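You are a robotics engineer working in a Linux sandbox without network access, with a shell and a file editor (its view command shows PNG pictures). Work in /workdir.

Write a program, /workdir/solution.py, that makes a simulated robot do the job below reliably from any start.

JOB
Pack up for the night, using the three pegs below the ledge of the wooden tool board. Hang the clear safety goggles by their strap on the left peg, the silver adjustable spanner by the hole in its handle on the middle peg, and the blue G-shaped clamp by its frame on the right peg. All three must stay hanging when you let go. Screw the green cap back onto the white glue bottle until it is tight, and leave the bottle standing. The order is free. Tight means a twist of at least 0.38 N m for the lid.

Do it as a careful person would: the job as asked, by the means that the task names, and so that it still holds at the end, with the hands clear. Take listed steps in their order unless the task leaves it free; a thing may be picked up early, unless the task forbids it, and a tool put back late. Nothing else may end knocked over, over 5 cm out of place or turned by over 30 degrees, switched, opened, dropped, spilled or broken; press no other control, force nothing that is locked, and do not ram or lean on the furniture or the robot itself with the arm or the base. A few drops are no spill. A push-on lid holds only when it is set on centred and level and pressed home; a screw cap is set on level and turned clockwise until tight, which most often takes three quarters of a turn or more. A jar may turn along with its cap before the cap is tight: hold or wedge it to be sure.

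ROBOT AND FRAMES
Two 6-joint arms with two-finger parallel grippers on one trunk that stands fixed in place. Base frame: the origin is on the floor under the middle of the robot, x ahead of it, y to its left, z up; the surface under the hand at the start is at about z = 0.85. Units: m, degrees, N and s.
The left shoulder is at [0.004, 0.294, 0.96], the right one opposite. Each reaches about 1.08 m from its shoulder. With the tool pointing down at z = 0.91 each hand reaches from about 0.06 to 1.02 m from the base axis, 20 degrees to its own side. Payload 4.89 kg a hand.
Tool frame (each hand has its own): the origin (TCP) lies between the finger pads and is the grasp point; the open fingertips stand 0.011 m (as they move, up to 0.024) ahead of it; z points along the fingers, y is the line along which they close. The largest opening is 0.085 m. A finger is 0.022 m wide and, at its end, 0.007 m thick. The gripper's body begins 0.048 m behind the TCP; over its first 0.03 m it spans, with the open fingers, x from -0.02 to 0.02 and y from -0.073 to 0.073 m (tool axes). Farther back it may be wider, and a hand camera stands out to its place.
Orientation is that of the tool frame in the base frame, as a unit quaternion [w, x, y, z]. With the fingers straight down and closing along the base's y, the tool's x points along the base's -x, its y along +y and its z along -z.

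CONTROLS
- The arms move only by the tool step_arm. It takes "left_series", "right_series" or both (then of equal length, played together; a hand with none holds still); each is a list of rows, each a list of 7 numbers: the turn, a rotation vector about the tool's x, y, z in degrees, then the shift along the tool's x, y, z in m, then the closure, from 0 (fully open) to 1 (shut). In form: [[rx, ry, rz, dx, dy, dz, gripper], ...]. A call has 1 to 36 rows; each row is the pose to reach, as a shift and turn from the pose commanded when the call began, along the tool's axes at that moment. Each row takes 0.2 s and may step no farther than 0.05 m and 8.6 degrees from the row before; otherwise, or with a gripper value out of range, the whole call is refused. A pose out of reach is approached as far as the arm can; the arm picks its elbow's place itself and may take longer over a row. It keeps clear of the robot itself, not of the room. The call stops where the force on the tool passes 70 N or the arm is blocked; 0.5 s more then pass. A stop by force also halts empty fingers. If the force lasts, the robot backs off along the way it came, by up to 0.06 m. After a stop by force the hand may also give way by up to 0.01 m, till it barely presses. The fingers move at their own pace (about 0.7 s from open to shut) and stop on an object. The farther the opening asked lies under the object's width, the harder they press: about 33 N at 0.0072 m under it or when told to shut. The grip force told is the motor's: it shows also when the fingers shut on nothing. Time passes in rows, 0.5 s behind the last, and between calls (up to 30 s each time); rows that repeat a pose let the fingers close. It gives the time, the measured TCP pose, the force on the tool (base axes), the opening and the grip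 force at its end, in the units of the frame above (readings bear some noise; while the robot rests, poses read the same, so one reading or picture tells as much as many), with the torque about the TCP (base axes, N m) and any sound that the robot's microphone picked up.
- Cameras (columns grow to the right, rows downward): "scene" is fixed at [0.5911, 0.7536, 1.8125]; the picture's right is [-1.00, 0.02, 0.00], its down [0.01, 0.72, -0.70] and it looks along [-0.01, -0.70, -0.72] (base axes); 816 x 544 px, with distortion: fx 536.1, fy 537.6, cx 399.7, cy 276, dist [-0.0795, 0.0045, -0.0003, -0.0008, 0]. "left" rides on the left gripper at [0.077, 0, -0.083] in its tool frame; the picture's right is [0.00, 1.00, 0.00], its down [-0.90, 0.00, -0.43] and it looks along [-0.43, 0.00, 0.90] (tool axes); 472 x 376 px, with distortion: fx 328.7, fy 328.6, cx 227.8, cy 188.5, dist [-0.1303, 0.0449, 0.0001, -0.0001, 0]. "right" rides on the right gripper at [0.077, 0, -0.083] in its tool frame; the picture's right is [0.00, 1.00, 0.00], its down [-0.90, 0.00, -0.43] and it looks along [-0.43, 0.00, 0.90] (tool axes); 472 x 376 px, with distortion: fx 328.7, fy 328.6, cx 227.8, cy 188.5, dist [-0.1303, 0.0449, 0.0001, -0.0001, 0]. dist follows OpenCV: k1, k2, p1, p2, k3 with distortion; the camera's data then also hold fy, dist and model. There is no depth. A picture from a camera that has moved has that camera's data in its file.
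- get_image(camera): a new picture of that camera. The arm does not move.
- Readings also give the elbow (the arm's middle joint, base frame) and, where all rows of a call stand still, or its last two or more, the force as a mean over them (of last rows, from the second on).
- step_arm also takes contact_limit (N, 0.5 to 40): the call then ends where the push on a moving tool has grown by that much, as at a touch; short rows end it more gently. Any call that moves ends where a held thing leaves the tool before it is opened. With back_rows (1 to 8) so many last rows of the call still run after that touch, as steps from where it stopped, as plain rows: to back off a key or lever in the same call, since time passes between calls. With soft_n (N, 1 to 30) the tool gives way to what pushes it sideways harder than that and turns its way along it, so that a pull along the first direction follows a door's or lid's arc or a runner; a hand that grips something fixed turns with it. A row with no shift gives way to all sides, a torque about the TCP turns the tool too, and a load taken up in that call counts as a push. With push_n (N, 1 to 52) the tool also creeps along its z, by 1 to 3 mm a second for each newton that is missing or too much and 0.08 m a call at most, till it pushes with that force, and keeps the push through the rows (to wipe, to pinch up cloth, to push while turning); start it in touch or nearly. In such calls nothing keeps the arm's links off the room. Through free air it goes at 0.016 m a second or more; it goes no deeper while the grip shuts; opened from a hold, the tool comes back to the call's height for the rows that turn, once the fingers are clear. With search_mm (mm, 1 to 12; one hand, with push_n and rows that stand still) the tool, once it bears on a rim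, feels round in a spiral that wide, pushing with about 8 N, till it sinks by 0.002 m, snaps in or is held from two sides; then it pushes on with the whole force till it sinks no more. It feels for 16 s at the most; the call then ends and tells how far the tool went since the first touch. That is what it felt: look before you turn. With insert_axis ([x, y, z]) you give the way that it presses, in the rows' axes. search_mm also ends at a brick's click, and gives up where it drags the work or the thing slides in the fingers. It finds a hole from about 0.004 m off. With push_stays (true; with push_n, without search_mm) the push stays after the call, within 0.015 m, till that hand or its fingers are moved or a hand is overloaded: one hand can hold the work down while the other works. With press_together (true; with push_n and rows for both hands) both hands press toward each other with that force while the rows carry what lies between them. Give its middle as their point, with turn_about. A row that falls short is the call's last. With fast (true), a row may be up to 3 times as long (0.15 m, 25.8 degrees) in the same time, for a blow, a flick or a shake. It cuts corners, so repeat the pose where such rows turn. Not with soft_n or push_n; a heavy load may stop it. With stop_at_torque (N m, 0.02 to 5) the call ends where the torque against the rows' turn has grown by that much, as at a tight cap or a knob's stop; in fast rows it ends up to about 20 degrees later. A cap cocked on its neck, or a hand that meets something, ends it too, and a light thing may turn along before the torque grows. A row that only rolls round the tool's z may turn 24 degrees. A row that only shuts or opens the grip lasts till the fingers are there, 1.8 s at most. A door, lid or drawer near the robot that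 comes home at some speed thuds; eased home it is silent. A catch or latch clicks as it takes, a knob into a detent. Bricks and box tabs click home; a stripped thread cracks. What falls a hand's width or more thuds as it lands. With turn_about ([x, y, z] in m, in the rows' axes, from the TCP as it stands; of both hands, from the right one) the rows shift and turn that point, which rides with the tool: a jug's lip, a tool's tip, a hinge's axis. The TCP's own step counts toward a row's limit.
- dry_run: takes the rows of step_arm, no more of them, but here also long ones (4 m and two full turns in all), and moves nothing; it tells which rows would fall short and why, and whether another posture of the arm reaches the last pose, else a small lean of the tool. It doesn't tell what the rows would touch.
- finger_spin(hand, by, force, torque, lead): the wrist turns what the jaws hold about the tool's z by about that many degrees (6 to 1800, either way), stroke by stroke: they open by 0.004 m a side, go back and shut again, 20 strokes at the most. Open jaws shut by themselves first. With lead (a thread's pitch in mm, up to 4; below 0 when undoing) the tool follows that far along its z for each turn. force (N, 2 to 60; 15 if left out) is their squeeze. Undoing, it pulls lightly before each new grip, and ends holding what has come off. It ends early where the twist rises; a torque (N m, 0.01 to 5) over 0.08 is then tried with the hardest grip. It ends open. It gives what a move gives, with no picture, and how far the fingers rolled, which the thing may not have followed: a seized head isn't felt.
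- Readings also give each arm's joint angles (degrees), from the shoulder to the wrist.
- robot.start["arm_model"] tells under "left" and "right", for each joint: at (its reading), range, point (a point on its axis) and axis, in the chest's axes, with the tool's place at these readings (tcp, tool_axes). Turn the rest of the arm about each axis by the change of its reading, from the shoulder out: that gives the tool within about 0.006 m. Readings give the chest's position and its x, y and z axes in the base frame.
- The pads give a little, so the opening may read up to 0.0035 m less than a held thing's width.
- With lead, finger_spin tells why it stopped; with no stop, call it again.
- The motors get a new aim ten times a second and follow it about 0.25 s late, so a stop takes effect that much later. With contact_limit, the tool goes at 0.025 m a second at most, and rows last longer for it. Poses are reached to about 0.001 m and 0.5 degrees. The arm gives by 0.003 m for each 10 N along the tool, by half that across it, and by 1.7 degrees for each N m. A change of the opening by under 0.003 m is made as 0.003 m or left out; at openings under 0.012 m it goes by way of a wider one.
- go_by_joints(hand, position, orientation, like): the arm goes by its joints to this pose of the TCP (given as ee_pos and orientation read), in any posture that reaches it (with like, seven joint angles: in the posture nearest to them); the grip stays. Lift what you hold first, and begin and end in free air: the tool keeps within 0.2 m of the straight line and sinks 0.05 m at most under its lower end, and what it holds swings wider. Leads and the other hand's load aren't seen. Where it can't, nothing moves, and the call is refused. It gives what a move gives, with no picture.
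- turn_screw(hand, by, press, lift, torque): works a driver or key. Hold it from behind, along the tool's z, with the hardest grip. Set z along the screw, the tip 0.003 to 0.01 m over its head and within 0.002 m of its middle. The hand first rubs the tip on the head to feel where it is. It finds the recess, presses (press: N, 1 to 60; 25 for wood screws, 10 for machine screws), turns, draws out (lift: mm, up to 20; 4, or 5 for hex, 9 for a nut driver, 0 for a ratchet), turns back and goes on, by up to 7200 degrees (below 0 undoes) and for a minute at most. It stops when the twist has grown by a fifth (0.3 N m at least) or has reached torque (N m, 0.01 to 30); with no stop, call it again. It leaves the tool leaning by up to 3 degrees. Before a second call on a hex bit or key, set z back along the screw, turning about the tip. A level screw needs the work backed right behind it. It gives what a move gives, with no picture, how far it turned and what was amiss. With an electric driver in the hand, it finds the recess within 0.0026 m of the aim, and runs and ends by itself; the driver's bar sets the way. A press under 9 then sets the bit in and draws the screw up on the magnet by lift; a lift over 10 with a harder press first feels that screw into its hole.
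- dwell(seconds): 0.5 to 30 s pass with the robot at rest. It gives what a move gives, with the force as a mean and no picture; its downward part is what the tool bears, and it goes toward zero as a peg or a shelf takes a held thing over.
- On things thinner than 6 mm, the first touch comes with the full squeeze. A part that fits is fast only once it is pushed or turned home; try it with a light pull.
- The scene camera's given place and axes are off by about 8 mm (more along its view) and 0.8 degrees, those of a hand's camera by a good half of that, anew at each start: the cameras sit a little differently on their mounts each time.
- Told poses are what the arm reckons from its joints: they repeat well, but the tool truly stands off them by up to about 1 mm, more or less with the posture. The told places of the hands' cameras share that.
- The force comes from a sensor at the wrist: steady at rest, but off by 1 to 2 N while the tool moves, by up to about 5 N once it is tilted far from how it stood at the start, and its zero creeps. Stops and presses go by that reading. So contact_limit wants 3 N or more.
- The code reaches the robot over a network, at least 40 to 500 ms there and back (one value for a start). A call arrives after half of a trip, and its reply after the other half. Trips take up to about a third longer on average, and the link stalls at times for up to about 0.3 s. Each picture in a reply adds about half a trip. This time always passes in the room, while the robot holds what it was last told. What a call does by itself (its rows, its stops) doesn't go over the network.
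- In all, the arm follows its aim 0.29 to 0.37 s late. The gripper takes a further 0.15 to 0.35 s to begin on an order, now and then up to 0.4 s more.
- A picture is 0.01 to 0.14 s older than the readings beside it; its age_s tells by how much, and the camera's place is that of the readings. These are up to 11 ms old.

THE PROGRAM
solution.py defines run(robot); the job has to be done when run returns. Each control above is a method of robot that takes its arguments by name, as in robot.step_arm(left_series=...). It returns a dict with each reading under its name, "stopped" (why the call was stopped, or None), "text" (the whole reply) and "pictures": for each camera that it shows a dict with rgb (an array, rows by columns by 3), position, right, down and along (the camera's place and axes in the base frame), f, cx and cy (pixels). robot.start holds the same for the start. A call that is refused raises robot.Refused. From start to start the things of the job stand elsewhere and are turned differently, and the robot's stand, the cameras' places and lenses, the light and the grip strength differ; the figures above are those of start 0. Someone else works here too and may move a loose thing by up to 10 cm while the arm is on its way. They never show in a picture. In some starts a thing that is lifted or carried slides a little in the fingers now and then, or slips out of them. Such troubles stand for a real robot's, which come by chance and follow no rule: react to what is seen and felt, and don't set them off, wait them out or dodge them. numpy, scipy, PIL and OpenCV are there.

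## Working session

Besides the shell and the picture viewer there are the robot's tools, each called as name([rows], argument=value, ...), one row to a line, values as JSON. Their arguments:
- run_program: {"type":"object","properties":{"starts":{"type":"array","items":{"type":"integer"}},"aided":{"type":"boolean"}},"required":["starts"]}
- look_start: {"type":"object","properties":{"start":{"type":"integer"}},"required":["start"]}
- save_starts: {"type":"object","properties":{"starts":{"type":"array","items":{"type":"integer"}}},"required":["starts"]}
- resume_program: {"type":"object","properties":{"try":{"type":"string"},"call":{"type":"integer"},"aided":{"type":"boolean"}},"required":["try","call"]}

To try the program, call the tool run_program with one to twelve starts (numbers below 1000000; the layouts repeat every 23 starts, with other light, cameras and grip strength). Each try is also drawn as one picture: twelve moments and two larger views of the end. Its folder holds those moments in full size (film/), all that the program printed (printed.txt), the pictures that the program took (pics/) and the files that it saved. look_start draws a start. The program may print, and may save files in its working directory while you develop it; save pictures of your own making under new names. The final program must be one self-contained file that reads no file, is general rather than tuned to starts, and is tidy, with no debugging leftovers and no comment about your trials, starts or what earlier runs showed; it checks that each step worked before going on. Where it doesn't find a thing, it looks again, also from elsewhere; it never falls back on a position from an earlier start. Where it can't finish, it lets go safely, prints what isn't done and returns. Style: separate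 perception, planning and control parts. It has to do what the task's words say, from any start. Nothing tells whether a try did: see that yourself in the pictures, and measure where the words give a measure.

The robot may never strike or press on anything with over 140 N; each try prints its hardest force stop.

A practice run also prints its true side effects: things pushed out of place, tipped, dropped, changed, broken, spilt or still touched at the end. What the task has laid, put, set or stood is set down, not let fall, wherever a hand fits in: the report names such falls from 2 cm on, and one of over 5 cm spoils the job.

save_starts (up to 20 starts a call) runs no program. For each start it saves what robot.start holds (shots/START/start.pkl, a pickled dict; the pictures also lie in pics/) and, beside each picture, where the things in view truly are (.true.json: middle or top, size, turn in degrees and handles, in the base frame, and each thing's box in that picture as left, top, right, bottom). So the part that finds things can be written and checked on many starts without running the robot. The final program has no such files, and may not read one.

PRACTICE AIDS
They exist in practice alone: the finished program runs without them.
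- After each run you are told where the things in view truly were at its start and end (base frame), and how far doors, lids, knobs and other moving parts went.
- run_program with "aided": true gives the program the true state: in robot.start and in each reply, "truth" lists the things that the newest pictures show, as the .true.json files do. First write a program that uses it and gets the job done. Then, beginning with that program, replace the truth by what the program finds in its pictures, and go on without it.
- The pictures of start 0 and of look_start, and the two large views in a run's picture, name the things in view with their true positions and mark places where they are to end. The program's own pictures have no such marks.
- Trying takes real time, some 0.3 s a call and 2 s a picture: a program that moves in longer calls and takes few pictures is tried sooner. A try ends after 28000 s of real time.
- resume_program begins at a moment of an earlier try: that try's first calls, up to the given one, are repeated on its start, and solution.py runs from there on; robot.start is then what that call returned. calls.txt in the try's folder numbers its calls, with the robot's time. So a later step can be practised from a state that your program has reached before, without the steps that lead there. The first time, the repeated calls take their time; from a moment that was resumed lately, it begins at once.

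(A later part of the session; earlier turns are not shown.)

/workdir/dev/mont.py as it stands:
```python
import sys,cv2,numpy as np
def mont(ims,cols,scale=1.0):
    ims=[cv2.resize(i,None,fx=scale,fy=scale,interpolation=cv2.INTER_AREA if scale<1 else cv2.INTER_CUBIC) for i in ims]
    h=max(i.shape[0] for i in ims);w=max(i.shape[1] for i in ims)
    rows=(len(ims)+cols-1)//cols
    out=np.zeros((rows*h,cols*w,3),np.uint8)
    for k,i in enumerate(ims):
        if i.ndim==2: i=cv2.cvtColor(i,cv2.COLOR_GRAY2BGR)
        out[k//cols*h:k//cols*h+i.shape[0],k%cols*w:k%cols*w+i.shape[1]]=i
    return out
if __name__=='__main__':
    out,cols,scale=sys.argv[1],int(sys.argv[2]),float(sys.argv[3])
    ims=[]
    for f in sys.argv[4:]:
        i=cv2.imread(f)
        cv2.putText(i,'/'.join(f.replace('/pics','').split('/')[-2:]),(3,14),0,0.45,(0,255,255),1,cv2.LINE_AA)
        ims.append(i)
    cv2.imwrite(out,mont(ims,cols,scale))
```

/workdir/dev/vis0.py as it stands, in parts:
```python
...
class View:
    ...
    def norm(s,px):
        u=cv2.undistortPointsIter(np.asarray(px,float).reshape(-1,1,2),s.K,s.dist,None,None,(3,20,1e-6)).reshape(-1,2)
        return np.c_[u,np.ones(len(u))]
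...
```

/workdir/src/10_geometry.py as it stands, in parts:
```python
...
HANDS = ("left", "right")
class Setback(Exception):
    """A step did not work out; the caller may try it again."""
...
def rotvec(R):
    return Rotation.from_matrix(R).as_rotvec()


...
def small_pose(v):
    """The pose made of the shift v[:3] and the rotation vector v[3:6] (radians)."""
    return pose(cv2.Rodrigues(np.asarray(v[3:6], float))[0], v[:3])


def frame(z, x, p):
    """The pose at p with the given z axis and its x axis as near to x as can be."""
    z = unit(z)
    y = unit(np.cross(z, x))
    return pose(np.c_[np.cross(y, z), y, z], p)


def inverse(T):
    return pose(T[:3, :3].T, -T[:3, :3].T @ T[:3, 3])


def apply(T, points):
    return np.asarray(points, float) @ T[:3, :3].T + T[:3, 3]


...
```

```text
left 2 [ 15.  17.  75. 146. 102.   9.] [0.7782 0.1393 1.2934] (np.float64(0.0010503119278901915), np.float64(0.3244430088962465))
left 0 [ 34.  13.  73.  83.  93. 144.] [0.4669 0.003  1.1544] (np.float64(0.0014418699195912635), np.float64(0.31260171029262807))
left 1 [14. -5. 90. 82. 64. 83.] [0.4323 0.0818 1.1918] (np.float64(0.0007443940504197788), np.float64(0.32929751316521133))
left 2 [ 41. -28. 119. 104. 101.  40.] [0.2628 0.13   1.1196] (np.float64(0.00034697901910508305), np.float64(0.2713254180198909))
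left 3 [ 9. -1. 81. 59. 90. -1.] [0.4238 0.2297 1.1925] (np.float64(0.0011690404752352167), np.float64(0.42392790899056704))
left 4 [  8. -15.  98.  82.  96. -82.] [0.4193 0.2614 1.1739] (np.float64(0.0008705300966255715), np.float64(0.3939091130738527))
left 5 [  31.  -12.  100.  102.  106. -131.] [0.416  0.1282 1.1835] (np.float64(0.000534438050164951), np.float64(0.3494386836658716))
right 0 [ 12.  -1. 102. 161. 101.   6.] [ 0.6614 -0.2007  1.2778] (np.float64(0.0015108665410173666), np.float64(0.515248245311389))
right 1 [ 31.  18.  89. 172. 118.  13.] [ 0.6858 -0.0194  1.2396] (np.float64(0.0013201769191060915), np.float64(0.1707501106216692))
right 2 [ 15.  17.  75. 146. 102.   9.] [ 0.7779 -0.1392  1.2932] (np.float64(0.0010134507395780045), np.float64(0.4219982805257582))
right 0 [ 20.  -0.  88.  85.  94. 131.] [ 0.4673 -0.1419  1.1546] (np.float64(0.0006764122792410524), np.float64(0.40657834786112185))
right 1 [ -5. -12.  94.  70.  67.  63.] [ 0.4318 -0.2214  1.1914] (np.float64(0.0007203972185689083), np.float64(0.35004183535688654))
right 2 [  6. -50. 127.  93.  92.   6.] [ 0.2637 -0.2703  1.1185] (np.float64(0.0011154036651302144), np.float64(0.11553868017626025))
right 3 [ -9.  -7.  86.  60.  96. -18.] [ 0.4241 -0.369   1.1939] (np.float64(0.0005060022289870557), np.float64(0.24176670649533608))
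right 4 [ -15.  -21.  103.   83.   96. -105.] [ 0.4192 -0.4019  1.1739] (np.float64(0.0009037873132860519), np.float64(0.5045179933656614))
right 5 [   9.  -26.  110.  103.  100. -152.] [ 0.4156 -0.2685  1.184 ] (np.float64(0.0003904009938445569), np.float64(0.36566535148185014))
138.90948033332825

start 9: the program ran to its end; ended at 66 s after 41 calls; force stops 0; side effects: none; picture: runs/006_start9/film.png
truly, at the start (base frame, m): g clamp middle [0.345, -0.437, 0.863], turned -86.0 degrees; right peg top [1.01, -0.3, 1.229], turned -90.0 degrees; adjustable spanner middle [0.396, -0.067, 0.858], turned -143.0 degrees; middle peg top [1.01, -0.05, 1.229], turned -90.0 degrees; safety goggles middle [0.38, 0.195, 0.887], turned -26.0 degrees; left peg top [1.01, 0.2, 1.229], turned -90.0 degrees; glue bottle middle [0.48, -0.26, 0.934], turned -90.0 degrees
truly, at the end (base frame, m): g clamp middle [0.345, -0.437, 0.863], turned -86.0 degrees; right peg top [1.01, -0.3, 1.229], turned -90.0 degrees; adjustable spanner middle [0.396, -0.067, 0.858], turned -143.0 degrees; middle peg top [1.01, -0.05, 1.229], turned -90.0 degrees; safety goggles middle [0.38, 0.195, 0.887], turned -26.0 degrees; left peg top [1.01, 0.2, 1.229], turned -90.0 degrees; glue bottle middle [0.48, -0.26, 0.934], turned -90.0 degrees; drill guard middle [0.652, 0.702, 1.189], turned to 0.0 degrees (shut 0.0, open 100.0); drill feed lever middle [0.724, 0.622, 1.376], turned to -0.0 degrees (shut 0.0, open 100.0); drill chuck middle [0.7, 0.7, 1.192], turned to 0.0 degrees (shut 0.0, open 360.0); drill quill middle [0.7, 0.7, 1.284], slid to -0.0 (shut 0.0, open 0.06); right dowel middle [0.62, 0.26, 0.898], slid to 0.0 (shut 0.0, open 0.014); dowelled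 rail middle [0.62, 0.33, 0.87], turned -90.0 degrees; oak rail middle [0.57, -0.5, 0.865], turned -97.0 degrees; walnut offcut middle [0.38, 0.52, 0.862], turned -90.0 degrees; walnut block middle [0.48, 0.58, 0.867], turned -96.0 degrees
truly, parts that move: right dowel slides from 0 (shut) to 14 (open) mm: 0 at the start, 0 to 0 on the way, 0 at the end; left dowel slides from 0 (shut) to 14 (open) mm: 0 at the start, 0 to 0 on the way, 0 at the end; drill guard turns from 0 (shut) to 100 (open) degrees: 0 at the start, 0 to 0 on the way, 0 at the end; drill feed lever turns from 0 (shut) to 100 (open) degrees: -0 at the start, -0 to -0 on the way, -0 at the end; drill chuck turns from 0 (shut) to 360 (open) degrees: 0 at the start, 0 to 0 on the way, 0 at the end; drill quill slides from 0 (shut) to 60 (open) mm: -0 at the start, -0 to -0 on the way, -0 at the end
left 0 [ 12.  -1. 102. 161. 100.   6.] [0.6613 0.2002 1.2767] (np.float64(0.00037328602795088175), np.float64(0.12625203980147137))
left 1 [ 31.  19.  89. 172. 119.  13.] [0.6868 0.0196 1.2391] (np.float64(0.0004243013434127294), np.float64(0.48931914577995356))
left 2 [ 15.  17.  75. 146. 102.   9.] [0.7779 0.1393 1.2929] (np.float64(0.0011073106770971845), np.float64(0.5126613271690137))
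left 0 [ 34.  13.  73.  82.  93. 144.] [0.4674 0.0023 1.1542] (np.float64(0.0010032810166751209), np.float64(0.3053024842380186))
left 1 [14. -5. 90. 82. 65. 83.] [0.4317 0.0818 1.1922] (np.float64(0.0002738403366869857), np.float64(0.17585652943938496))
left 2 [ 40. -28. 119. 104. 100.  39.] [0.2633 0.1298 1.1197] (np.float64(0.0005019241753953809), np.float64(0.3439629947707803))
left 3 [ 9. -1. 81. 59. 90. -1.] [0.4227 0.2291 1.1934] (np.float64(0.001183474961700445), np.float64(0.1867607127610775))
left 4 [  8. -15.  98.  83.  96. -82.] [0.4203 0.2618 1.1737] (np.float64(0.0003596014865782717), np.float64(0.4628867125188807))
left 5 [  31.  -12.  100.  101.  106. -131.] [0.4159 0.1285 1.184 ] (np.float64(0.0005427995382353373), np.float64(0.21680222987937944))
right 0 [ 12.  -1. 102. 162. 101.   6.] [ 0.6604 -0.199   1.2771] (np.float64(0.001331942519135443), np.float64(0.2595134469468674))
right 1 [ 31.  18.  90. 172. 118.  13.] [ 0.6854 -0.0202  1.2378] (np.float64(0.0018178684967099967), np.float64(0.05357780623843376))
right 2 [ 15.  17.  74. 145. 102.   8.] [ 0.7784 -0.1399  1.2951] (np.float64(0.0017505322897714605), np.float64(0.36266123236702413))
right 0 [ 20.  -0.  88.  85.  94. 131.] [ 0.4669 -0.1408  1.1536] (np.float64(0.0011197033625898784), np.float64(0.40826213179576776))
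right 1 [ -5. -12.  94.  70.  67.  62.] [ 0.4321 -0.2217  1.1919] (np.float64(0.0005391064775133517), np.float64(0.349255001459536))
right 2 [  7. -50. 126.  93.  92.   7.] [ 0.2633 -0.2698  1.1202] (np.float64(0.0009320601885627555), np.float64(0.5176474971891856))
right 3 [ -9.  -7.  86.  60.  96. -18.] [ 0.4224 -0.3707  1.1933] (np.float64(0.00201921314686301), np.float64(0.46550496406237374))
right 4 [ -15.  -21.  103.   83.   95. -105.] [ 0.4207 -0.4015  1.1736] (np.float64(0.0007456873745964706), np.float64(0.21443603126671384))
right 5 [  10.  -26.  111.  103.  100. -152.] [ 0.4154 -0.2679  1.1829] (np.float64(0.0008851375963115978), np.float64(0.4163357152656734))
129.6674997806549

start 10: the program ran to its end; ended at 70 s after 41 calls; force stops 0; side effects: none; picture: runs/006_start10/film.png
truly, at the start (base frame, m): g clamp middle [0.32, -0.38, 0.863], turned 43.0 degrees; right peg top [0.96, -0.25, 1.229], turned -90.0 degrees; adjustable spanner middle [0.329, -0.042, 0.858], turned 89.0 degrees; middle peg top [0.96, 0.0, 1.229], turned -90.0 degrees; safety goggles middle [0.288, 0.277, 0.887], turned -63.0 degrees; left peg top [0.96, 0.25, 1.229], turned -90.0 degrees; glue bottle middle [0.43, -0.21, 0.934], turned -90.0 degrees
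truly, at the end (base frame, m): g clamp middle [0.32, -0.38, 0.863], turned 43.0 degrees; right peg top [0.96, -0.25, 1.229], turned -90.0 degrees; adjustable spanner middle [0.329, -0.042, 0.858], turned 89.0 degrees; middle peg top [0.96, 0.0, 1.229], turned -90.0 degrees; safety goggles middle [0.288, 0.277, 0.887], turned -63.0 degrees; left peg top [0.96, 0.25, 1.229], turned -90.0 degrees; glue bottle middle [0.43, -0.21, 0.934], turned -90.0 degrees; left dowel middle [0.57, 0.45, 0.898], slid to 0.0 (shut 0.0, open 0.014); right dowel middle [0.57, 0.31, 0.898], slid to 0.0 (shut 0.0, open 0.014); drill feed lever middle [0.674, 0.672, 1.376], turned to -0.0 degrees (shut 0.0, open 100.0); dowelled rail middle [0.57, 0.38, 0.87], turned -90.0 degrees; oak rail middle [0.52, -0.45, 0.865], turned -97.0 degrees; drill guard middle [0.602, 0.752, 1.189], turned to 0.0 degrees (shut 0.0, open 100.0); drill quill middle [0.65, 0.75, 1.284], slid to -0.0 (shut 0.0, open 0.06); drill chuck middle [0.65, 0.75, 1.192], turned to 0.0 degrees (shut 0.0, open 360.0); glue brush middle [0.62, -0.43, 0.857], turned -90.0 degrees
truly, parts that move: right dowel slides from 0 (shut) to 14 (open) mm: 0 at the start, 0 to 0 on the way, 0 at the end; left dowel slides from 0 (shut) to 14 (open) mm: 0 at the start, 0 to 0 on the way, 0 at the end; drill feed lever turns from 0 (shut) to 100 (open) degrees: -0 at the start, -0 to -0 on the way, -0 at the end; drill guard turns from 0 (shut) to 100 (open) degrees: 0 at the start, 0 to 0 on the way, 0 at the end; drill chuck turns from 0 (shut) to 360 (open) degrees: 0 at the start, 0 to 0 on the way, 0 at the end; drill quill slides from 0 (shut) to 60 (open) mm: -0 at the start, -0 to -0 on the way, -0 at the end
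left 0 [ 12.  -1. 102. 162. 100.   6.] [0.6612 0.1998 1.2772] (np.float64(0.0007361426161317754), np.float64(0.045894485022140295))
left 1 [ 31.  18.  89. 171. 118.  13.] [0.6861 0.0195 1.2388] (np.float64(0.0008636700458150795), np.float64(0.28794328786221113))
left 2 [ 15.  17.  75. 146. 102.   9.] [0.7773 0.1399 1.2935] (np.float64(0.00022466938696156808), np.float64(0.4120457467145149))
left 0 [ 34.  13.  73.  82.  93. 144.] [0.467  0.0021 1.1555] (np.float64(0.001247224239515155), np.float64(0.21226875622579833))
left 1 [14. -5. 90. 82. 65. 83.] [0.4323 0.0815 1.1922] (np.float64(0.0008216477971675925), np.float64(0.18946843606106323))
left 2 [ 40. -28. 119. 103. 101.  39.] [0.2625 0.1312 1.1195] (np.float64(0.0013191397619017335), np.float64(0.2565735840361911))
left 3 [ 9. -1. 80. 59. 90. -1.] [0.4242 0.2291 1.1934] (np.float64(0.00046711504689561623), np.float64(0.17225390863476622))
left 4 [  7. -15.  98.  83.  96. -83.] [0.42   0.2621 1.1732] (np.float64(0.00047479182518103685), np.float64(0.38674873212374117))
left 5 [  31.  -12.  100.  101.  106. -131.] [0.4156 0.1281 1.1842] (np.float64(0.0006233032044303538), np.float64(0.24196596406962878))
right 0 [ 12.  -1. 102. 162. 101.   6.] [ 0.6602 -0.1996  1.2773] (np.float64(0.0012293203366751553), np.float64(0.23284601089256793))
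right 1 [ 31.  19.  89. 172. 118.  13.] [ 0.6866 -0.0198  1.2385] (np.float64(0.0005342511851569717), np.float64(0.15566430408376067))
right 2 [ 15.  17.  75. 145. 102.   9.] [ 0.7779 -0.1394  1.2944] (np.float64(0.0010727834195689906), np.float64(0.2566579037815771))
right 0 [ 20.  -0.  88.  85.  93. 130.] [ 0.4674 -0.1423  1.1536] (np.float64(0.0012683015362309636), np.float64(0.30264027766600643))
right 1 [ -5. -12.  94.  71.  67.  63.] [ 0.4315 -0.2219  1.1923] (np.float64(0.0003652552846777991), np.float64(0.4169101244938911))
right 2 [  6. -50. 127.  93.  92.   5.] [ 0.2634 -0.2715  1.1198] (np.float64(0.0016158353555473218), np.float64(0.3574434833457002))
right 3 [ -9.  -6.  86.  60.  96. -18.] [ 0.4241 -0.3687  1.1932] (np.float64(0.0007854503669852397), np.float64(0.212621482044776))
right 4 [ -15.  -21.  103.   84.   96. -105.] [ 0.4197 -0.4023  1.1738] (np.float64(0.0006972663343919346), np.float64(0.5674233368415691))
right 5 [   9.  -26.  110.  103.  100. -152.] [ 0.4155 -0.2681  1.1842] (np.float64(0.0006173335811498368), np.float64(0.39822684752064785))
130.17219376564026

start 14: the program ran to its end; ended at 76 s after 41 calls; force stops 0; side effects: none; picture: runs/006_start14/film.png
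truly, at the start (base frame, m): g clamp middle [0.398, -0.405, 0.863], turned -20.0 degrees; right peg top [1.01, -0.2, 1.229], turned -90.0 degrees; adjustable spanner middle [0.43, -0.02, 0.858], turned -90.0 degrees; middle peg top [1.01, 0.05, 1.229], turned -90.0 degrees; safety goggles middle [0.349, 0.249, 0.887], turned 40.0 degrees; left peg top [1.01, 0.3, 1.229], turned -90.0 degrees; glue bottle middle [0.356, -0.033, 0.934], turned 3.0 degrees; lid middle [0.33, -0.15, 0.858], turned -90.0 degrees
truly, at the end (base frame, m): g clamp middle [0.398, -0.405, 0.863], turned -20.0 degrees; right peg top [1.01, -0.2, 1.229], turned -90.0 degrees; adjustable spanner middle [0.43, -0.02, 0.858], turned -90.0 degrees; middle peg top [1.01, 0.05, 1.229], turned -90.0 degrees; safety goggles middle [0.349, 0.249, 0.887], turned 40.0 degrees; left peg top [1.01, 0.3, 1.229], turned -90.0 degrees; glue bottle middle [0.356, -0.033, 0.934], turned 3.0 degrees; oak rail middle [0.57, -0.4, 0.865], turned -97.0 degrees; dowelled rail middle [0.62, 0.43, 0.87], turned -90.0 degrees; glue brush middle [0.67, -0.38, 0.857], turned -90.0 degrees; drill feed lever middle [0.724, 0.722, 1.376], turned to -0.0 degrees (shut 0.0, open 100.0); wood shaving middle [0.54, -0.6, 0.852], turned -128.0 degrees; drill guard middle [0.652, 0.802, 1.189], turned to 0.0 degrees (shut 0.0, open 100.0)
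truly, parts that move: right dowel slides from 0 (shut) to 14 (open) mm: 0 at the start, 0 to 0 on the way, 0 at the end; left dowel slides from 0 (shut) to 14 (open) mm: 0 at the start, 0 to 0 on the way, 0 at the end; drill feed lever turns from 0 (shut) to 100 (open) degrees: -0 at the start, -0 to -0 on the way, -0 at the end; drill guard turns from 0 (shut) to 100 (open) degrees: 0 at the start, 0 to 0 on the way, 0 at the end
left 0 [ 12.  -1. 102. 161. 100.   6.] [0.6604 0.2005 1.2772] (np.float64(0.0010735767534047625), np.float64(0.17050947579306572))
left 1 [ 31.  19.  89. 171. 119.  13.] [0.6875 0.0195 1.2387] (np.float64(0.0009093750146564837), np.float64(0.2770774611064648))
left 2 [ 15.  17.  75. 145. 102.   9.] [0.7778 0.1405 1.2935] (np.float64(0.0006232462957346559), np.float64(0.11555540909384614))
left 0 [ 34.  13.  73.  83.  93. 144.] [0.467  0.0021 1.1536] (np.float64(0.0009959680049348454), np.float64(0.310697642665137))
left 1 [14. -5. 90. 83. 65. 83.] [0.4319 0.0822 1.1915] (np.float64(0.0006932309405036043), np.float64(0.27971512565239937))
left 2 [ 40. -28. 118. 103. 100.  39.] [0.2626 0.1297 1.12  ] (np.float64(0.0008441400260778078), np.float64(0.46752548124461174))
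left 3 [ 9. -1. 81. 59. 90. -1.] [0.4241 0.2294 1.1936] (np.float64(0.00026749039573031495), np.float64(0.3380753231734371))
left 4 [  7. -15.  98.  83.  96. -83.] [0.4189 0.2618 1.1736] (np.float64(0.0011051945420368563), np.float64(0.0936879791534541))
left 5 [  31.  -12.  100.  101.  106. -131.] [0.4154 0.1277 1.1834] (np.float64(0.0007188437961992506), np.float64(0.27816879977205183))
right 0 [ 12.  -1. 102. 161. 101.   6.] [ 0.6607 -0.1996  1.2773] (np.float64(0.0009543664423634992), np.float64(0.15470812135193435))
right 1 [ 31.  19.  89. 172. 118.  13.] [ 0.6866 -0.0192  1.2395] (np.float64(0.0009834134611597185), np.float64(0.18791804651720537))
right 2 [ 15.  17.  75. 145. 102.   9.] [ 0.7771 -0.1403  1.2931] (np.float64(0.0007047684259176205), np.float64(0.1627363990610236))
right 0 [ 20.  -0.  88.  85.  94. 130.] [ 0.4672 -0.1426  1.1549] (np.float64(0.001234018215963611), np.float64(0.2176992639879514))
right 1 [ -5. -12.  94.  71.  67.  63.] [ 0.4319 -0.2216  1.1919] (np.float64(0.00038559996806797515), np.float64(0.314075159768403))
right 2 [  6. -50. 127.  93.  92.   6.] [ 0.2632 -0.2702  1.1197] (np.float64(0.0004541954677307253), np.float64(0.3323075446655958))
right 3 [ -9.  -7.  86.  60.  96. -18.] [ 0.4224 -0.369   1.1939] (np.float64(0.0015086783319847462), np.float64(0.2897735433254732))
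right 4 [ -15.  -20.  102.   83.   96. -105.] [ 0.4206 -0.4021  1.1741] (np.float64(0.0009144132314602767), np.float64(0.6269822289605685))
right 5 [   9.  -26.  110.  103.  100. -152.] [ 0.4153 -0.2682  1.1838] (np.float64(0.0003125647744858694), np.float64(0.17644221687096948))
138.38956141471863

start 16: the program ran to its end; ended at 75 s after 41 calls; force stops 0; side effects: none; picture: runs/006_start16/film.png
truly, at the start (base frame, m): g clamp middle [0.389, -0.427, 0.863], turned 69.0 degrees; right peg top [1.06, -0.3, 1.229], turned -90.0 degrees; adjustable spanner middle [0.402, -0.123, 0.858], turned 27.0 degrees; middle peg top [1.06, -0.05, 1.229], turned -90.0 degrees; safety goggles middle [0.373, 0.11, 0.887], turned -100.0 degrees; left peg top [1.06, 0.2, 1.229], turned -90.0 degrees; glue bottle middle [0.53, -0.26, 0.934], turned -90.0 degrees; lid middle [0.38, -0.25, 0.858], turned -90.0 degrees
truly, at the end (base frame, m): g clamp middle [0.389, -0.427, 0.863], turned 69.0 degrees; right peg top [1.06, -0.3, 1.229], turned -90.0 degrees; adjustable spanner middle [0.402, -0.123, 0.858], turned 27.0 degrees; middle peg top [1.06, -0.05, 1.229], turned -90.0 degrees; safety goggles middle [0.373, 0.11, 0.887], turned -100.0 degrees; left peg top [1.06, 0.2, 1.229], turned -90.0 degrees; glue bottle middle [0.53, -0.26, 0.934], turned -90.0 degrees; left dowel middle [0.67, 0.4, 0.898], slid to 0.0 (shut 0.0, open 0.014); walnut offcut middle [0.43, 0.52, 0.862], turned -90.0 degrees; ash offcut middle [0.365, 0.49, 0.862], turned -60.0 degrees; right dowel middle [0.67, 0.26, 0.898], slid to 0.0 (shut 0.0, open 0.014); oak rail middle [0.62, -0.5, 0.865], turned -97.0 degrees; walnut block middle [0.53, 0.58, 0.867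], turned -96.0 degrees; dowelled rail middle [0.67, 0.33, 0.87], turned -90.0 degrees; lid middle [0.38, -0.25, 0.858], turned -90.0 degrees; walnut board middle [0.65, -0.24, 0.861], turned -82.0 degrees
truly, parts that move: right dowel slides from 0 (shut) to 14 (open) mm: 0 at the start, 0 to 0 on the way, 0 at the end; left dowel slides from 0 (shut) to 14 (open) mm: 0 at the start, 0 to 0 on the way, 0 at the end
left 0 [ 12.  -1. 102. 161. 100.   6.] [0.6612 0.2003 1.276 ] (np.float64(0.0006082367115212112), np.float64(0.222210413109716))
left 1 [ 31.  19.  89. 171. 119.  13.] [0.6868 0.0196 1.2395] (np.float64(0.0006728318606615455), np.float64(0.44839778216023424))
left 2 [ 15.  17.  75. 146. 102.   9.] [0.7773 0.14   1.2935] (np.float64(0.00020118730933556289), np.float64(0.4120457467145146))
left 0 [ 34.  13.  73.  82.  93. 144.] [0.4667 0.0021 1.1545] (np.float64(0.0005445528406983512), np.float64(0.21545942483003508))
left 1 [14. -5. 90. 83. 65. 84.] [0.4322 0.0813 1.1922] (np.float64(0.0008352835879718378), np.float64(0.34785040062364564))
left 2 [ 40. -28. 118. 103. 100.  39.] [0.2619 0.1308 1.1206] (np.float64(0.0018717109498426379), np.float64(0.6086274170267179))
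left 3 [ 9. -1. 80. 59. 90. -1.] [0.4238 0.2296 1.1945] (np.float64(0.0009377670036201823), np.float64(0.31025284891570803))
left 4 [  8. -15.  98.  83.  96. -82.] [0.42   0.2618 1.1736] (np.float64(0.00010702792041368716), np.float64(0.22403668058119924))
left 5 [  31.  -12.  100.  102.  106. -131.] [0.4152 0.1282 1.183 ] (np.float64(0.0007347440879722045), np.float64(0.4067190117890687))
right 0 [ 12.  -1. 102. 162. 101.   6.] [ 0.6611 -0.2001  1.2745] (np.float64(0.0020106197965947883), np.float64(0.5867554154383325))
right 1 [ 31.  19.  89. 172. 118.  13.] [ 0.6868 -0.0194  1.2395] (np.float64(0.0008079001873506878), np.float64(0.16229434309065224))
right 2 [ 15.  17.  75. 146. 102.   9.] [ 0.7772 -0.1401  1.2939] (np.float64(0.00038141626299825933), np.float64(0.35193131895973057))
right 0 [ 20.  -0.  88.  85.  93. 131.] [ 0.4667 -0.1411  1.1551] (np.float64(0.0008409969052207441), np.float64(0.24303946248960845))
right 1 [ -5. -12.  94.  71.  67.  63.] [ 0.4322 -0.2214  1.1923] (np.float64(0.0008167712185491726), np.float64(0.21941258076490347))
right 2 [  6. -50. 127.  92.  91.   6.] [ 0.2624 -0.2705  1.119 ] (np.float64(0.0008646889841058021), np.float64(0.3323075446655958))
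right 3 [ -9.  -7.  86.  60.  96. -18.] [ 0.4236 -0.3693  1.1936] (np.float64(0.00024520373595819986), np.float64(0.2897735433254732))
right 4 [ -15.  -21.  103.   83.   96. -105.] [ 0.4194 -0.4017  1.1745] (np.float64(0.0011577467273346386), np.float64(0.4904472923933117))
right 5 [   9.  -26.  110.  103.  100. -152.] [ 0.4157 -0.2684  1.1835] (np.float64(0.00023804173703670067), np.float64(0.2751023034810666))
114.47817873954773

start 17: the program ran to its end; ended at 64 s after 41 calls; force stops 0; side effects: none; picture: runs/006_start17/film.png
truly, at the start (base frame, m): g clamp middle [0.468, -0.26, 0.863], turned 87.0 degrees; right peg top [1.06, -0.2, 1.229], turned -90.0 degrees; adjustable spanner middle [0.455, 0.0, 0.858], turned -90.0 degrees; middle peg top [1.06, 0.05, 1.229], turned -90.0 degrees; safety goggles middle [0.412, 0.319, 0.887], turned 53.0 degrees; left peg top [1.06, 0.3, 1.229], turned -90.0 degrees; glue bottle middle [0.531, -0.052, 0.934], turned -176.0 degrees
truly, at the end (base frame, m): g clamp middle [0.468, -0.26, 0.863], turned 87.0 degrees; right peg top [1.06, -0.2, 1.229], turned -90.0 degrees; adjustable spanner middle [0.455, 0.0, 0.858], turned -90.0 degrees; middle peg top [1.06, 0.05, 1.229], turned -90.0 degrees; safety goggles middle [0.412, 0.319, 0.887], turned 53.0 degrees; left peg top [1.06, 0.3, 1.229], turned -90.0 degrees; glue bottle middle [0.531, -0.052, 0.934], turned -176.0 degrees; right dowel middle [0.67, 0.36, 0.898], slid to 0.0 (shut 0.0, open 0.014); oak rail middle [0.62, -0.4, 0.865], turned -97.0 degrees; left dowel middle [0.67, 0.5, 0.898], slid to 0.0 (shut 0.0, open 0.014); dowelled rail middle [0.67, 0.43, 0.87], turned -90.0 degrees; ash offcut middle [0.365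, 0.59, 0.862], turned -60.0 degrees; walnut offcut middle [0.43, 0.62, 0.862], turned -90.0 degrees; drill stop button middle [0.685, 0.784, 1.325], slid to -0.0 (shut 0.0, open 0.004); glue brush middle [0.72, -0.38, 0.857], turned -90.0 degrees; wood shaving middle [0.59, -0.6, 0.852], turned -128.0 degrees
truly, parts that move: right dowel slides from 0 (shut) to 14 (open) mm: 0 at the start, 0 to 0 on the way, 0 at the end; left dowel slides from 0 (shut) to 14 (open) mm: 0 at the start, 0 to 0 on the way, 0 at the end; drill stop button slides from 0 (shut) to 4 (open) mm: -0 at the start, -0 to -0 on the way, -0 at the end
left 0 [ 12.  -1. 102. 161. 100.   6.] [0.66   0.2001 1.2768] (np.float64(0.0010949488151748984), np.float64(0.4185935359284891))
left 1 [ 31.  19.  89. 172. 119.  14.] [0.688  0.0197 1.2395] (np.float64(0.0013624634951102483), np.float64(0.6505152668563673))
left 2 [ 15.  17.  75. 145. 102.   8.] [0.7783 0.1402 1.2944] (np.float64(0.0011615644427535935), np.float64(0.4868938104899404))
left 0 [ 34.  13.  73.  83.  93. 144.] [0.4676 0.0002 1.1534] (np.float64(0.0018972711491954924), np.float64(0.34335624475696264))
left 1 [14. -5. 90. 82. 65. 84.] [0.4323 0.0809 1.1929] (np.float64(0.0014894994302285633), np.float64(0.2214133381538901))
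left 2 [ 40. -28. 119. 103. 100.  39.] [0.2622 0.1302 1.1196] (np.float64(0.0008868981396215342), np.float64(0.2116360065097036))
left 3 [ 9. -1. 81. 59. 90. -1.] [0.4234 0.2295 1.1937] (np.float64(0.00048767446704052513), np.float64(0.20995708599584928))
left 4 [  7. -15.  98.  82.  96. -82.] [0.4204 0.2621 1.1733] (np.float64(0.0005773088693758116), np.float64(0.39390911307385407))
left 5 [  31.  -12.  100.  101.  106. -131.] [0.4148 0.1278 1.184 ] (np.float64(0.0009781411021515516), np.float64(0.1400826694726565))
right 0 [ 12.  -1. 102. 162. 101.   6.] [ 0.6613 -0.2004  1.2762] (np.float64(0.0005629046125339348), np.float64(0.3651192344983871))
right 1 [ 31.  19.  89. 171. 119.  13.] [ 0.6866 -0.0195  1.2407] (np.float64(0.0018207458042483588), np.float64(0.19330426228064393))
right 2 [ 15.  17.  75. 146. 102.   9.] [ 0.7776 -0.1401  1.2925] (np.float64(0.0011457605395561877), np.float64(0.22965898432384896))
right 0 [ 20.  -0.  88.  85.  94. 130.] [ 0.4674 -0.1421  1.1542] (np.float64(0.0008678269388267022), np.float64(0.486299570783016))
right 1 [ -5. -12.  94.  71.  67.  63.] [ 0.4322 -0.222   1.1919] (np.float64(0.0006625685058527078), np.float64(0.15150772297511245))
right 2 [  6. -50. 127.  92.  91.   5.] [ 0.2625 -0.2705  1.1196] (np.float64(0.000770383913955604), np.float64(0.5734989121974199))
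right 3 [ -9.  -7.  86.  60.  97. -18.] [ 0.4228 -0.3705  1.1946] (np.float64(0.0018619039079924684), np.float64(0.30462789024158315))
right 4 [ -15.  -21.  103.   83.   95. -105.] [ 0.4203 -0.4012  1.1737] (np.float64(0.0006469177682814295), np.float64(0.20837628312063294))
right 5 [   9.  -26.  110.  103.  100. -152.] [ 0.4157 -0.2685  1.183 ] (np.float64(0.0006832034168028156), np.float64(0.1299219353552499))
107.8789849281311

start 22: the program ran to its end; ended at 63 s after 41 calls; force stops 0; side effects: none; picture: runs/006_start22/film.png
truly, at the start (base frame, m): g clamp middle [0.327, -0.345, 0.863], turned 7.0 degrees; adjustable spanner middle [0.378, -0.095, 0.858], turned -89.0 degrees; safety goggles middle [0.31, 0.266, 0.887], turned 57.0 degrees; glue bottle middle [0.258, -0.137, 0.934], turned -68.0 degrees
truly, at the end (base frame, m): g clamp middle [0.327, -0.345, 0.863], turned 7.0 degrees; adjustable spanner middle [0.378, -0.095, 0.858], turned -89.0 degrees; safety goggles middle [0.31, 0.266, 0.887], turned 57.0 degrees; glue bottle middle [0.258, -0.137, 0.934], turned -68.0 degrees; drill stop button middle [0.585, 0.684, 1.325], slid to -0.0 (shut 0.0, open 0.004); drill feed lever middle [0.674, 0.622, 1.376], turned to -0.0 degrees (shut 0.0, open 100.0); drill guard middle [0.602, 0.702, 1.189], turned to 0.0 degrees (shut 0.0, open 100.0); drill quill middle [0.65, 0.7, 1.284], slid to -0.0 (shut 0.0, open 0.06); drill chuck middle [0.65, 0.7, 1.192], turned to 0.0 degrees (shut 0.0, open 360.0); left dowel middle [0.57, 0.4, 0.898], slid to 0.0 (shut 0.0, open 0.014); right dowel middle [0.57, 0.26, 0.898], slid to 0.0 (shut 0.0, open 0.014); dowelled rail middle [0.57, 0.33, 0.87], turned -90.0 degrees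; oak rail middle [0.52, -0.5, 0.865], turned -97.0 degrees; walnut board middle [0.55, -0.24, 0.861], turned -82.0 degrees; glue brush middle [0.62, -0.48, 0.857], turned -90.0 degrees; walnut block middle [0.43, 0.58, 0.867], turned -96.0 degrees
truly, parts that move: right dowel slides from 0 (shut) to 14 (open) mm: 0 at the start, 0 to 0 on the way, 0 at the end; drill feed lever turns from 0 (shut) to 100 (open) degrees: -0 at the start, -0 to -0 on the way, -0 at the end; left dowel slides from 0 (shut) to 14 (open) mm: 0 at the start, 0 to 0 on the way, 0 at the end; drill stop button slides from 0 (shut) to 4 (open) mm: -0 at the start, -0 to -0 on the way, -0 at the end; drill guard turns from 0 (shut) to 100 (open) degrees: 0 at the start, 0 to 0 on the way, 0 at the end; drill chuck turns from 0 (shut) to 360 (open) degrees: 0 at the start, 0 to 0 on the way, 0 at the end; drill quill slides from 0 (shut) to 60 (open) mm: -0 at the start, -0 to -0 on the way, -0 at the end
left 0 [ 12.  -1. 102. 162. 100.   6.] [0.6604 0.2    1.2761] (np.float64(0.0007675344699609316), np.float64(0.045894485022140295))
left 1 [ 31.  19.  89. 172. 118.  13.] [0.6872 0.0193 1.2392] (np.float64(0.000848174955394837), np.float64(0.3480698409323699))
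left 2 [ 15.  17.  75. 145. 102.   9.] [0.7771 0.1402 1.2938] (np.float64(0.0004384494893277505), np.float64(0.16368887251156036))
left 0 [ 34.  13.  73.  82.  93. 144.] [0.4678 0.0013 1.1544] (np.float64(0.0010871256165872639), np.float64(0.29137386977724733))
left 1 [14. -5. 91. 83. 65. 84.] [0.4305 0.0817 1.1916] (np.float64(0.0011345930008256914), np.float64(0.28399799353480953))
left 2 [ 40. -28. 118. 103. 100.  39.] [0.2631 0.1302 1.1208] (np.float64(0.0014824430734209251), np.float64(0.5753358352849189))
left 3 [ 9. -1. 81. 59. 90. -1.] [0.423  0.2298 1.1945] (np.float64(0.0013195299367433151), np.float64(0.4487631348648241))
left 4 [  8. -15.  98.  83.  96. -82.] [0.4195 0.2617 1.1729] (np.float64(0.0007903451336184091), np.float64(0.3747941063258285))
left 5 [  31.  -12.  100.  102.  106. -131.] [0.4162 0.1287 1.1842] (np.float64(0.0009448377720770192), np.float64(0.26035359235162037))
right 0 [ 12.  -1. 102. 162. 100.   6.] [ 0.6604 -0.1984  1.2761] (np.float64(0.0017745729521713854), np.float64(0.17050947579306572))
right 1 [ 31.  19.  89. 172. 119.  13.] [ 0.687  -0.0202  1.2394] (np.float64(0.0005292783947768864), np.float64(0.12654287640371006))
right 2 [ 15.  17.  75. 146. 102.   9.] [ 0.7772 -0.1401  1.2936] (np.float64(0.000273007142290757), np.float64(0.3327557913145305))
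right 0 [ 20.   0.  87.  84.  94. 131.] [ 0.467  -0.1409  1.1555] (np.float64(0.001309531629106452), np.float64(0.27265851542471425))
right 1 [ -5. -12.  94.  71.  67.  63.] [ 0.4314 -0.2215  1.1922] (np.float64(0.00041908667482847505), np.float64(0.2806045290769938))
right 2 [  6. -50. 127.  93.  92.   6.] [ 0.2631 -0.2709  1.1188] (np.float64(0.0010490015237858941), np.float64(0.24929164985599336))
right 3 [ -9.  -7.  86.  60.  96. -18.] [ 0.4238 -0.3696  1.1943] (np.float64(0.0007493832885416823), np.float64(0.29360128861974316))
right 4 [ -15.  -21.  103.   83.   95. -105.] [ 0.4201 -0.4019  1.1736] (np.float64(0.0002079825652626935), np.float64(0.0864381346971312))
right 5 [   9.  -26.  110.  103.  100. -153.] [ 0.4153 -0.268   1.1829] (np.float64(0.0008559740364502132), np.float64(0.563688821495626))
115.49787378311157
```

```bash
cd /workdir; cat > src/20_camera.py <<'E'


# ======================================================================================
# Perception: cameras
# ======================================================================================

# Where a hand's camera is meant to sit on its gripper; each real one sits a little off.
CAMERA_ON_TOOL = frame([-0.43, 0, 0.903], Y, [0.077, 0, -0.083])


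class View:
    """One picture of a hand's camera, with the place it was taken from."""

    def __init__(self, picture, tool, mount=np.eye(4)):
        self.rgb = picture["rgb"]
        self.K = np.array([[picture["f"], 0, picture["cx"]],
                           [0, picture["fy"], picture["cy"]], [0, 0, 1.0]])
        self.dist = np.array(picture["dist"], float)
        self.told = frame(picture["along"], picture["right"], picture["position"])
        self.tool = tool
        self.mount = mount

    @property
    def T(self):
        return self.told @ self.mount

    def normalised(self, pixels):
        pixels = np.asarray(pixels, float).reshape(-1, 1, 2)
        flat = cv2.undistortPointsIter(pixels, self.K, self.dist, None, None, (3, 20, 1e-6))
        return np.c_[flat.reshape(-1, 2), np.ones(len(pixels))]

    def rays(self, pixels):
        rays = self.normalised(pixels) @ self.T[:3, :3].T
        return rays / np.linalg.norm(rays, axis=1, keepdims=True)

    def depth(self, points):
        return (np.asarray(points) - self.T[:3, 3]) @ self.T[:3, 2]

    def project(self, points):
        """The pixels of points; those behind or far beside the camera land off the picture."""
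        local = apply(inverse(self.T), points)
        flat = local[..., :2] / np.maximum(local[..., 2:], 1e-4)
        r2 = np.minimum((flat * flat).sum(-1, keepdims=True), 2.0)
        bend = 1 + r2 * (self.dist[0] + r2 * (self.dist[1] + r2 * self.dist[4]))
        return flat * bend * np.diag(self.K)[:2] + self.K[:2, 2]

    def shows(self, points, margin=0):
        pixels = self.project(points)
        return ((pixels > margin) & (pixels < np.array(self.rgb.shape[1::-1]) - 1 - margin)).all(-1)

    def on_plane(self, pixels, point, normal=Z):
        rays, origin = self.rays(pixels), self.T[:3, 3]
        return origin + rays * (((point - origin) @ normal) / (rays @ normal))[:, None]

    def sample(self, image, points):
        """The values of an image of this view where it shows the points."""
        pixels = self.project(points).astype(np.float32)
        grid = pixels.reshape(-1, pixels.shape[-2], 2)
        values = cv2.remap(image, grid, None, cv2.INTER_LINEAR, borderMode=cv2.BORDER_REPLICATE)
        return values.reshape(pixels.shape[:-1] + image.shape[2:])


def triangulate(views, pixels):
    """The point seen at the pixels, and its worst miss in pixels."""
    A, b = np.zeros((3, 3)), np.zeros(3)
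    for view, pixel in zip(views, pixels):
        ray = view.rays(pixel)[0]
        across = np.eye(3) - np.outer(ray, ray)
        A, b = A + across, b + across @ view.T[:3, 3]
    point = np.linalg.lstsq(A, b, rcond=None)[0]
    return point, max(np.linalg.norm(v.project(point) - p) for v, p in zip(views, pixels))


def match_features(views):
    """For each pair of views: both indices and the directions of the features they share."""
    sift = cv2.SIFT_create(2000, contrastThreshold=0.01, enable_precise_upscale=True)
    found = []
    for view in views:
        points, codes = sift.detectAndCompute(cv2.cvtColor(view.rgb, cv2.COLOR_RGB2GRAY), None)
        found.append((view.normalised([p.pt for p in points]), codes))
    pairs = []
    for i, j in itertools.combinations(range(len(views)), 2):
        nearest = cv2.BFMatcher().knnMatch(found[i][1], found[j][1], k=2)
        good = [a for a, b in nearest if a.distance < 0.8 * b.distance]
        pairs.append((i, j, found[i][0][[m.queryIdx for m in good]],
                      found[j][0][[m.trainIdx for m in good]]))
    return pairs


def calibrate(views, bench_guess):
    """How the camera truly sits on its mount, and the bench's height, from views of the bench.

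    Marks on the bench that several views share have to land on one spot of its plane.
    """
    pairs = match_features(views)

    def misses(v, pairs):
        cameras = [view.told @ small_pose(v) for view in views]

        def spots(k, directions):
            rays, origin = directions @ cameras[k][:3, :3].T, cameras[k][:3, 3]
            return origin[:2] + rays[:, :2] * (bench_guess + v[6] - origin[2]) / rays[:, 2:]

        return [spots(i, a) - spots(j, b) for i, j, a, b in pairs]

    v = np.zeros(7)
    for limit in (0.04, 0.012, 0.005, 0.003, 0.002):
        keep = [np.linalg.norm(m, axis=1) < limit for m in misses(v, pairs)]
        used = [(i, j, a[k], b[k]) for (i, j, a, b), k in zip(pairs, keep)]
        v = optimize.least_squares(
            lambda v: np.r_[np.concatenate(misses(v, used)).ravel(), 0.05 * v], v,
            loss="cauchy", f_scale=limit / 4, x_scale=0.005).x
    if sum(k.sum() for k in keep) < 60:
        raise Setback("too few marks on the bench to calibrate the camera")
    return small_pose(v), bench_guess + v[6]
E
cat > dev/lib.py <<'E'
import glob,pickle,sys,json,os,time
sys.path.insert(0,'/workdir/dev')
from mont import mont
for f in sorted(glob.glob('/workdir/src/[0-9]*.py')): exec(compile(open(f).read(),f,'exec'))
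np.set_printoptions(precision=4,suppress=True,linewidth=200)
def load(path):
    r=pickle.load(open(path,'rb'));return View(list(r['pictures'].values())[0],r['T'])
SURV=[0,1,2,3,5,7,9,10,14,16,17,22]
def truth(s):
    out={}
    for c in ('scene','left','right'):
        for o in json.load(open(f'/workdir/shots/{s%23}/pics/000_{c}.true.json'))['things']: out[o['name']]=o
    return out
def save(ims,cols,scale=1,name='a'):
    cv2.imwrite(f'/workdir/v/{name}.png',mont([i[...,::-1] if i.ndim==3 else i for i in ims],cols,scale))
E
cat > dev/t4.py <<'E'
exec(open('/workdir/dev/lib.py').read())
C={}
for s in SURV:
  for h in HANDS:
    vs=[load(f'runs/006_start{s}/{h}_b{i}.pkl') for i in range(6)]
    t=time.time();M,z=calibrate(vs,0.85);C[s,h]=M,z
    M2,z2=calibrate([vs[i] for i in (0,2,3,5)],0.85)
    print(s,h[0],(M[:3,3]*1000).round(1),np.degrees(rotvec(M[:3,:3])).round(2),round(z,4),'| sub',((M2-M)[:3,3]*1000).round(1),round(z2,4),round(time.time()-t,1))
pickle.dump(C,open('dev/calib006.pkl','wb'))
save([load(f'runs/006_start{s}/{h}_{n}.pkl').rgb for s,h in ((14,'left'),(22,'right')) for n in 'p0 p1 p2 b0 b1 b2 b3 b4'.split()],4,0.8)
E
python3 dev/t4.py
```

```text
0 l [1.1 1.2 6.2] [ 0.09  0.12 -0.24] 0.8496 | sub [-1.5  6.1 -1.1] 0.8505 2.5
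0 r [-1.8 -4.1 11. ] [0.01 0.42 0.12] 0.8505 | sub [-1.6  8.9  3.6] 0.8527 2.1
1 l [ 0.4  1.5 -4.2] [-0.18  0.29 -0.38] 0.8498 | sub [-1.5  5.9 -1.3] 0.8508 2.7
1 r [ 2.   4.8 -4.7] [0.33 0.28 0.3 ] 0.85 | sub [-0.  -0.4 -0.8] 0.8497 1.9
2 l [-1.5 -0.9 -4.6] [0.12 0.36 0.21] 0.8489 | sub [-2.4  4.  -3.2] 0.8496 2.7
2 r [-2.4 -5.3  9.3] [ 0.26  0.23 -0.3 ] 0.8498 | sub [ 1.6  8.1 -0.4] 0.8503 2.6
3 l [ 2.  -1.5  4.1] [-0.19 -0.52  0.  ] 0.8501 | sub [-1.9  5.5 -4.5] 0.8513 2.0
3 r [ 1.3 -1.5  7.4] [-0.95 -0.33 -0.48] 0.8503 | sub [-0.1 -0.7  0.3] 0.8501 2.3
5 l [-2.4  2.2 -1.1] [-0.31  0.    0.36] 0.8496 | sub [-1.7  6.5 -2.8] 0.8516 1.6
5 r [-0.7 -2.1 -6.1] [ 0.34 -0.18  0.18] 0.8503 | sub [ 0.1  6.3 -1.5] 0.8517 2.1
7 l [-4.4 -3.4  4.4] [0.06 0.7  0.32] 0.8493 | sub [ 0.6 -0.9  4. ] 0.8484 2.0
7 r [-2.6 -0.6 -3.8] [ 0.03 -0.55 -0.32] 0.8502 | sub [ 0.4 -0.8 -1.5] 0.8496 1.9
9 l [0.8 2.6 2.3] [ 0.16 -0.12 -0.29] 0.8497 | sub [ 0.2  8.4 -1.4] 0.8527 2.2
9 r [-3.2 -1.4 -1.4] [ 0.01  0.15 -0.13] 0.8503 | sub [-0.1 -0.3  2.1] 0.8504 1.9
10 l [ -1.7  -0.  -13.6] [0.1  0.07 0.2 ] 0.8496 | sub [-0.4 -0.  -2.2] 0.8494 2.1
10 r [0.8 1.2 8.1] [ 0.1  -0.14  0.11] 0.8503 | sub [ 0.1 -0.   0.4] 0.8504 2.5
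14 l [-5.6  2.7 -8.2] [ 0.16 -0.49  0.02] 0.8501 | sub [4.7 6.2 5.9] 0.8499 2.5
14 r [7.4 0.4 3.9] [ 0.12 -0.41  0.09] 0.8504 | sub [-0.7 -0.2  1.8] 0.8509 2.0
16 l [-4.3  2.8  7.3] [-0.18  0.33 -0.26] 0.8504 | sub [-1.3  3.3 -1. ] 0.8508 1.7
16 r [ 1.8  2.1 -2. ] [0.06 0.34 0.01] 0.85 | sub [-0.1  0.2 -0.9] 0.8502 1.9
17 l [-0.4  2.4  1.3] [-0.32  0.16  0.13] 0.8496 | sub [-0.8  1.4 -0.2] 0.8491 1.8
17 r [-1.6 -1.5  0.4] [ 0.34  0.2  -0.2 ] 0.8501 | sub [-0.7 -0.5  0.9] 0.8504 2.1
22 l [0.  0.7 2.3] [-0.54  0.7   0.04] 0.8489 | sub [ 0.6 -0.2  1. ] 0.8492 2.9
22 r [-3.5 -0.3 -3.2] [ 0.17 -0.07 -0.32] 0.8503 | sub [0.4 1.8 2.1] 0.8499 2.7
```

View /workdir/v/a.png

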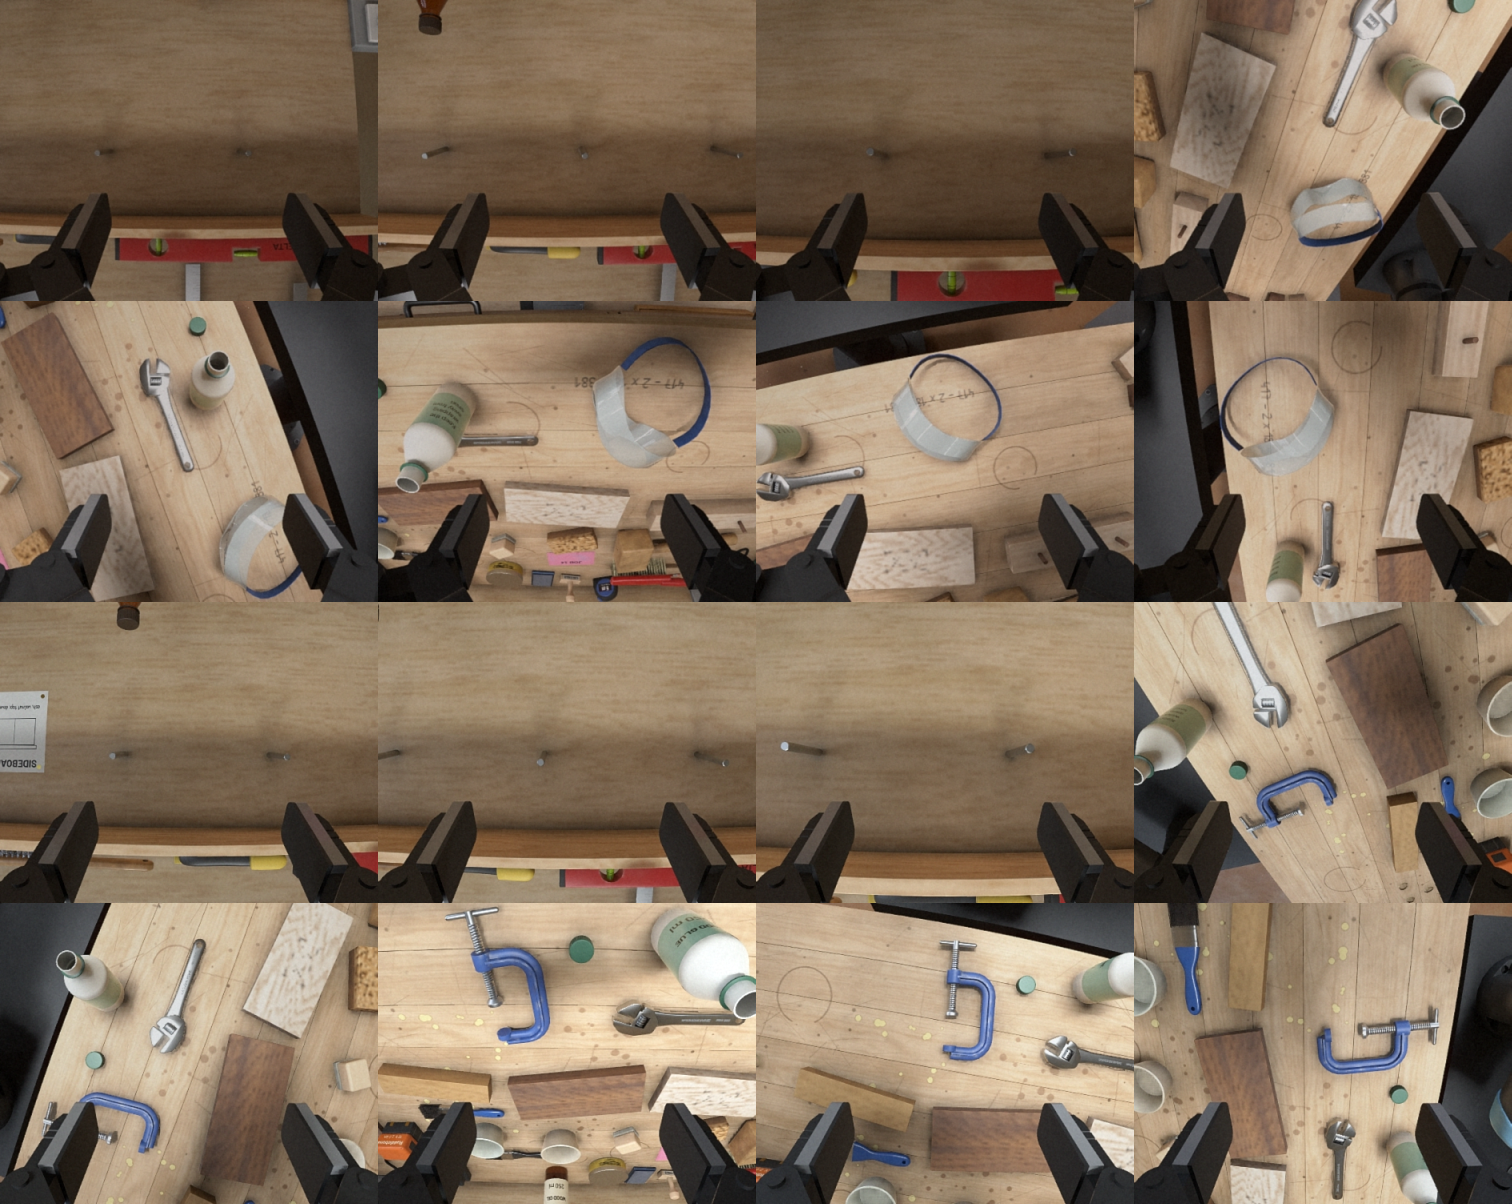

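```bash
cd /workdir; cat > dev/t5.py <<'E'
exec(open('/workdir/dev/lib.py').read())
C=pickle.load(open('dev/calib006.pkl','rb'))
res=0.0002
yy,zz=np.meshgrid(np.arange(-0.06,0.06,res),np.arange(0.02,-0.012,-res))
P=np.stack([np.full_like(yy,0.011),yy,zz],-1)
ims=[]
for s in SURV:
  for h in HANDS:
    acc=[]
    for i in range(6):
        v=load(f'runs/006_start{s}/{h}_b{i}.pkl');v.mount=C[s,h][0]
        acc.append(v.sample(v.rgb,apply(v.told@inverse(CAMERA_ON_TOOL),P)))
    im=np.clip(np.mean(acc,0)*1.5,0,255).astype(np.uint8)
    for y in (-0.0426,0.0426): im[:,int((y+0.06)/res)]=(255,0,0)
    im[int((0.02-0.011)/res)]=(255,0,0)
    ims.append(np.hstack([im[:110,30:150],im[:110,-150:-30]]))
save(ims,6,1.2)
E
python3 dev/t5.py
```

```text
(no output)
```

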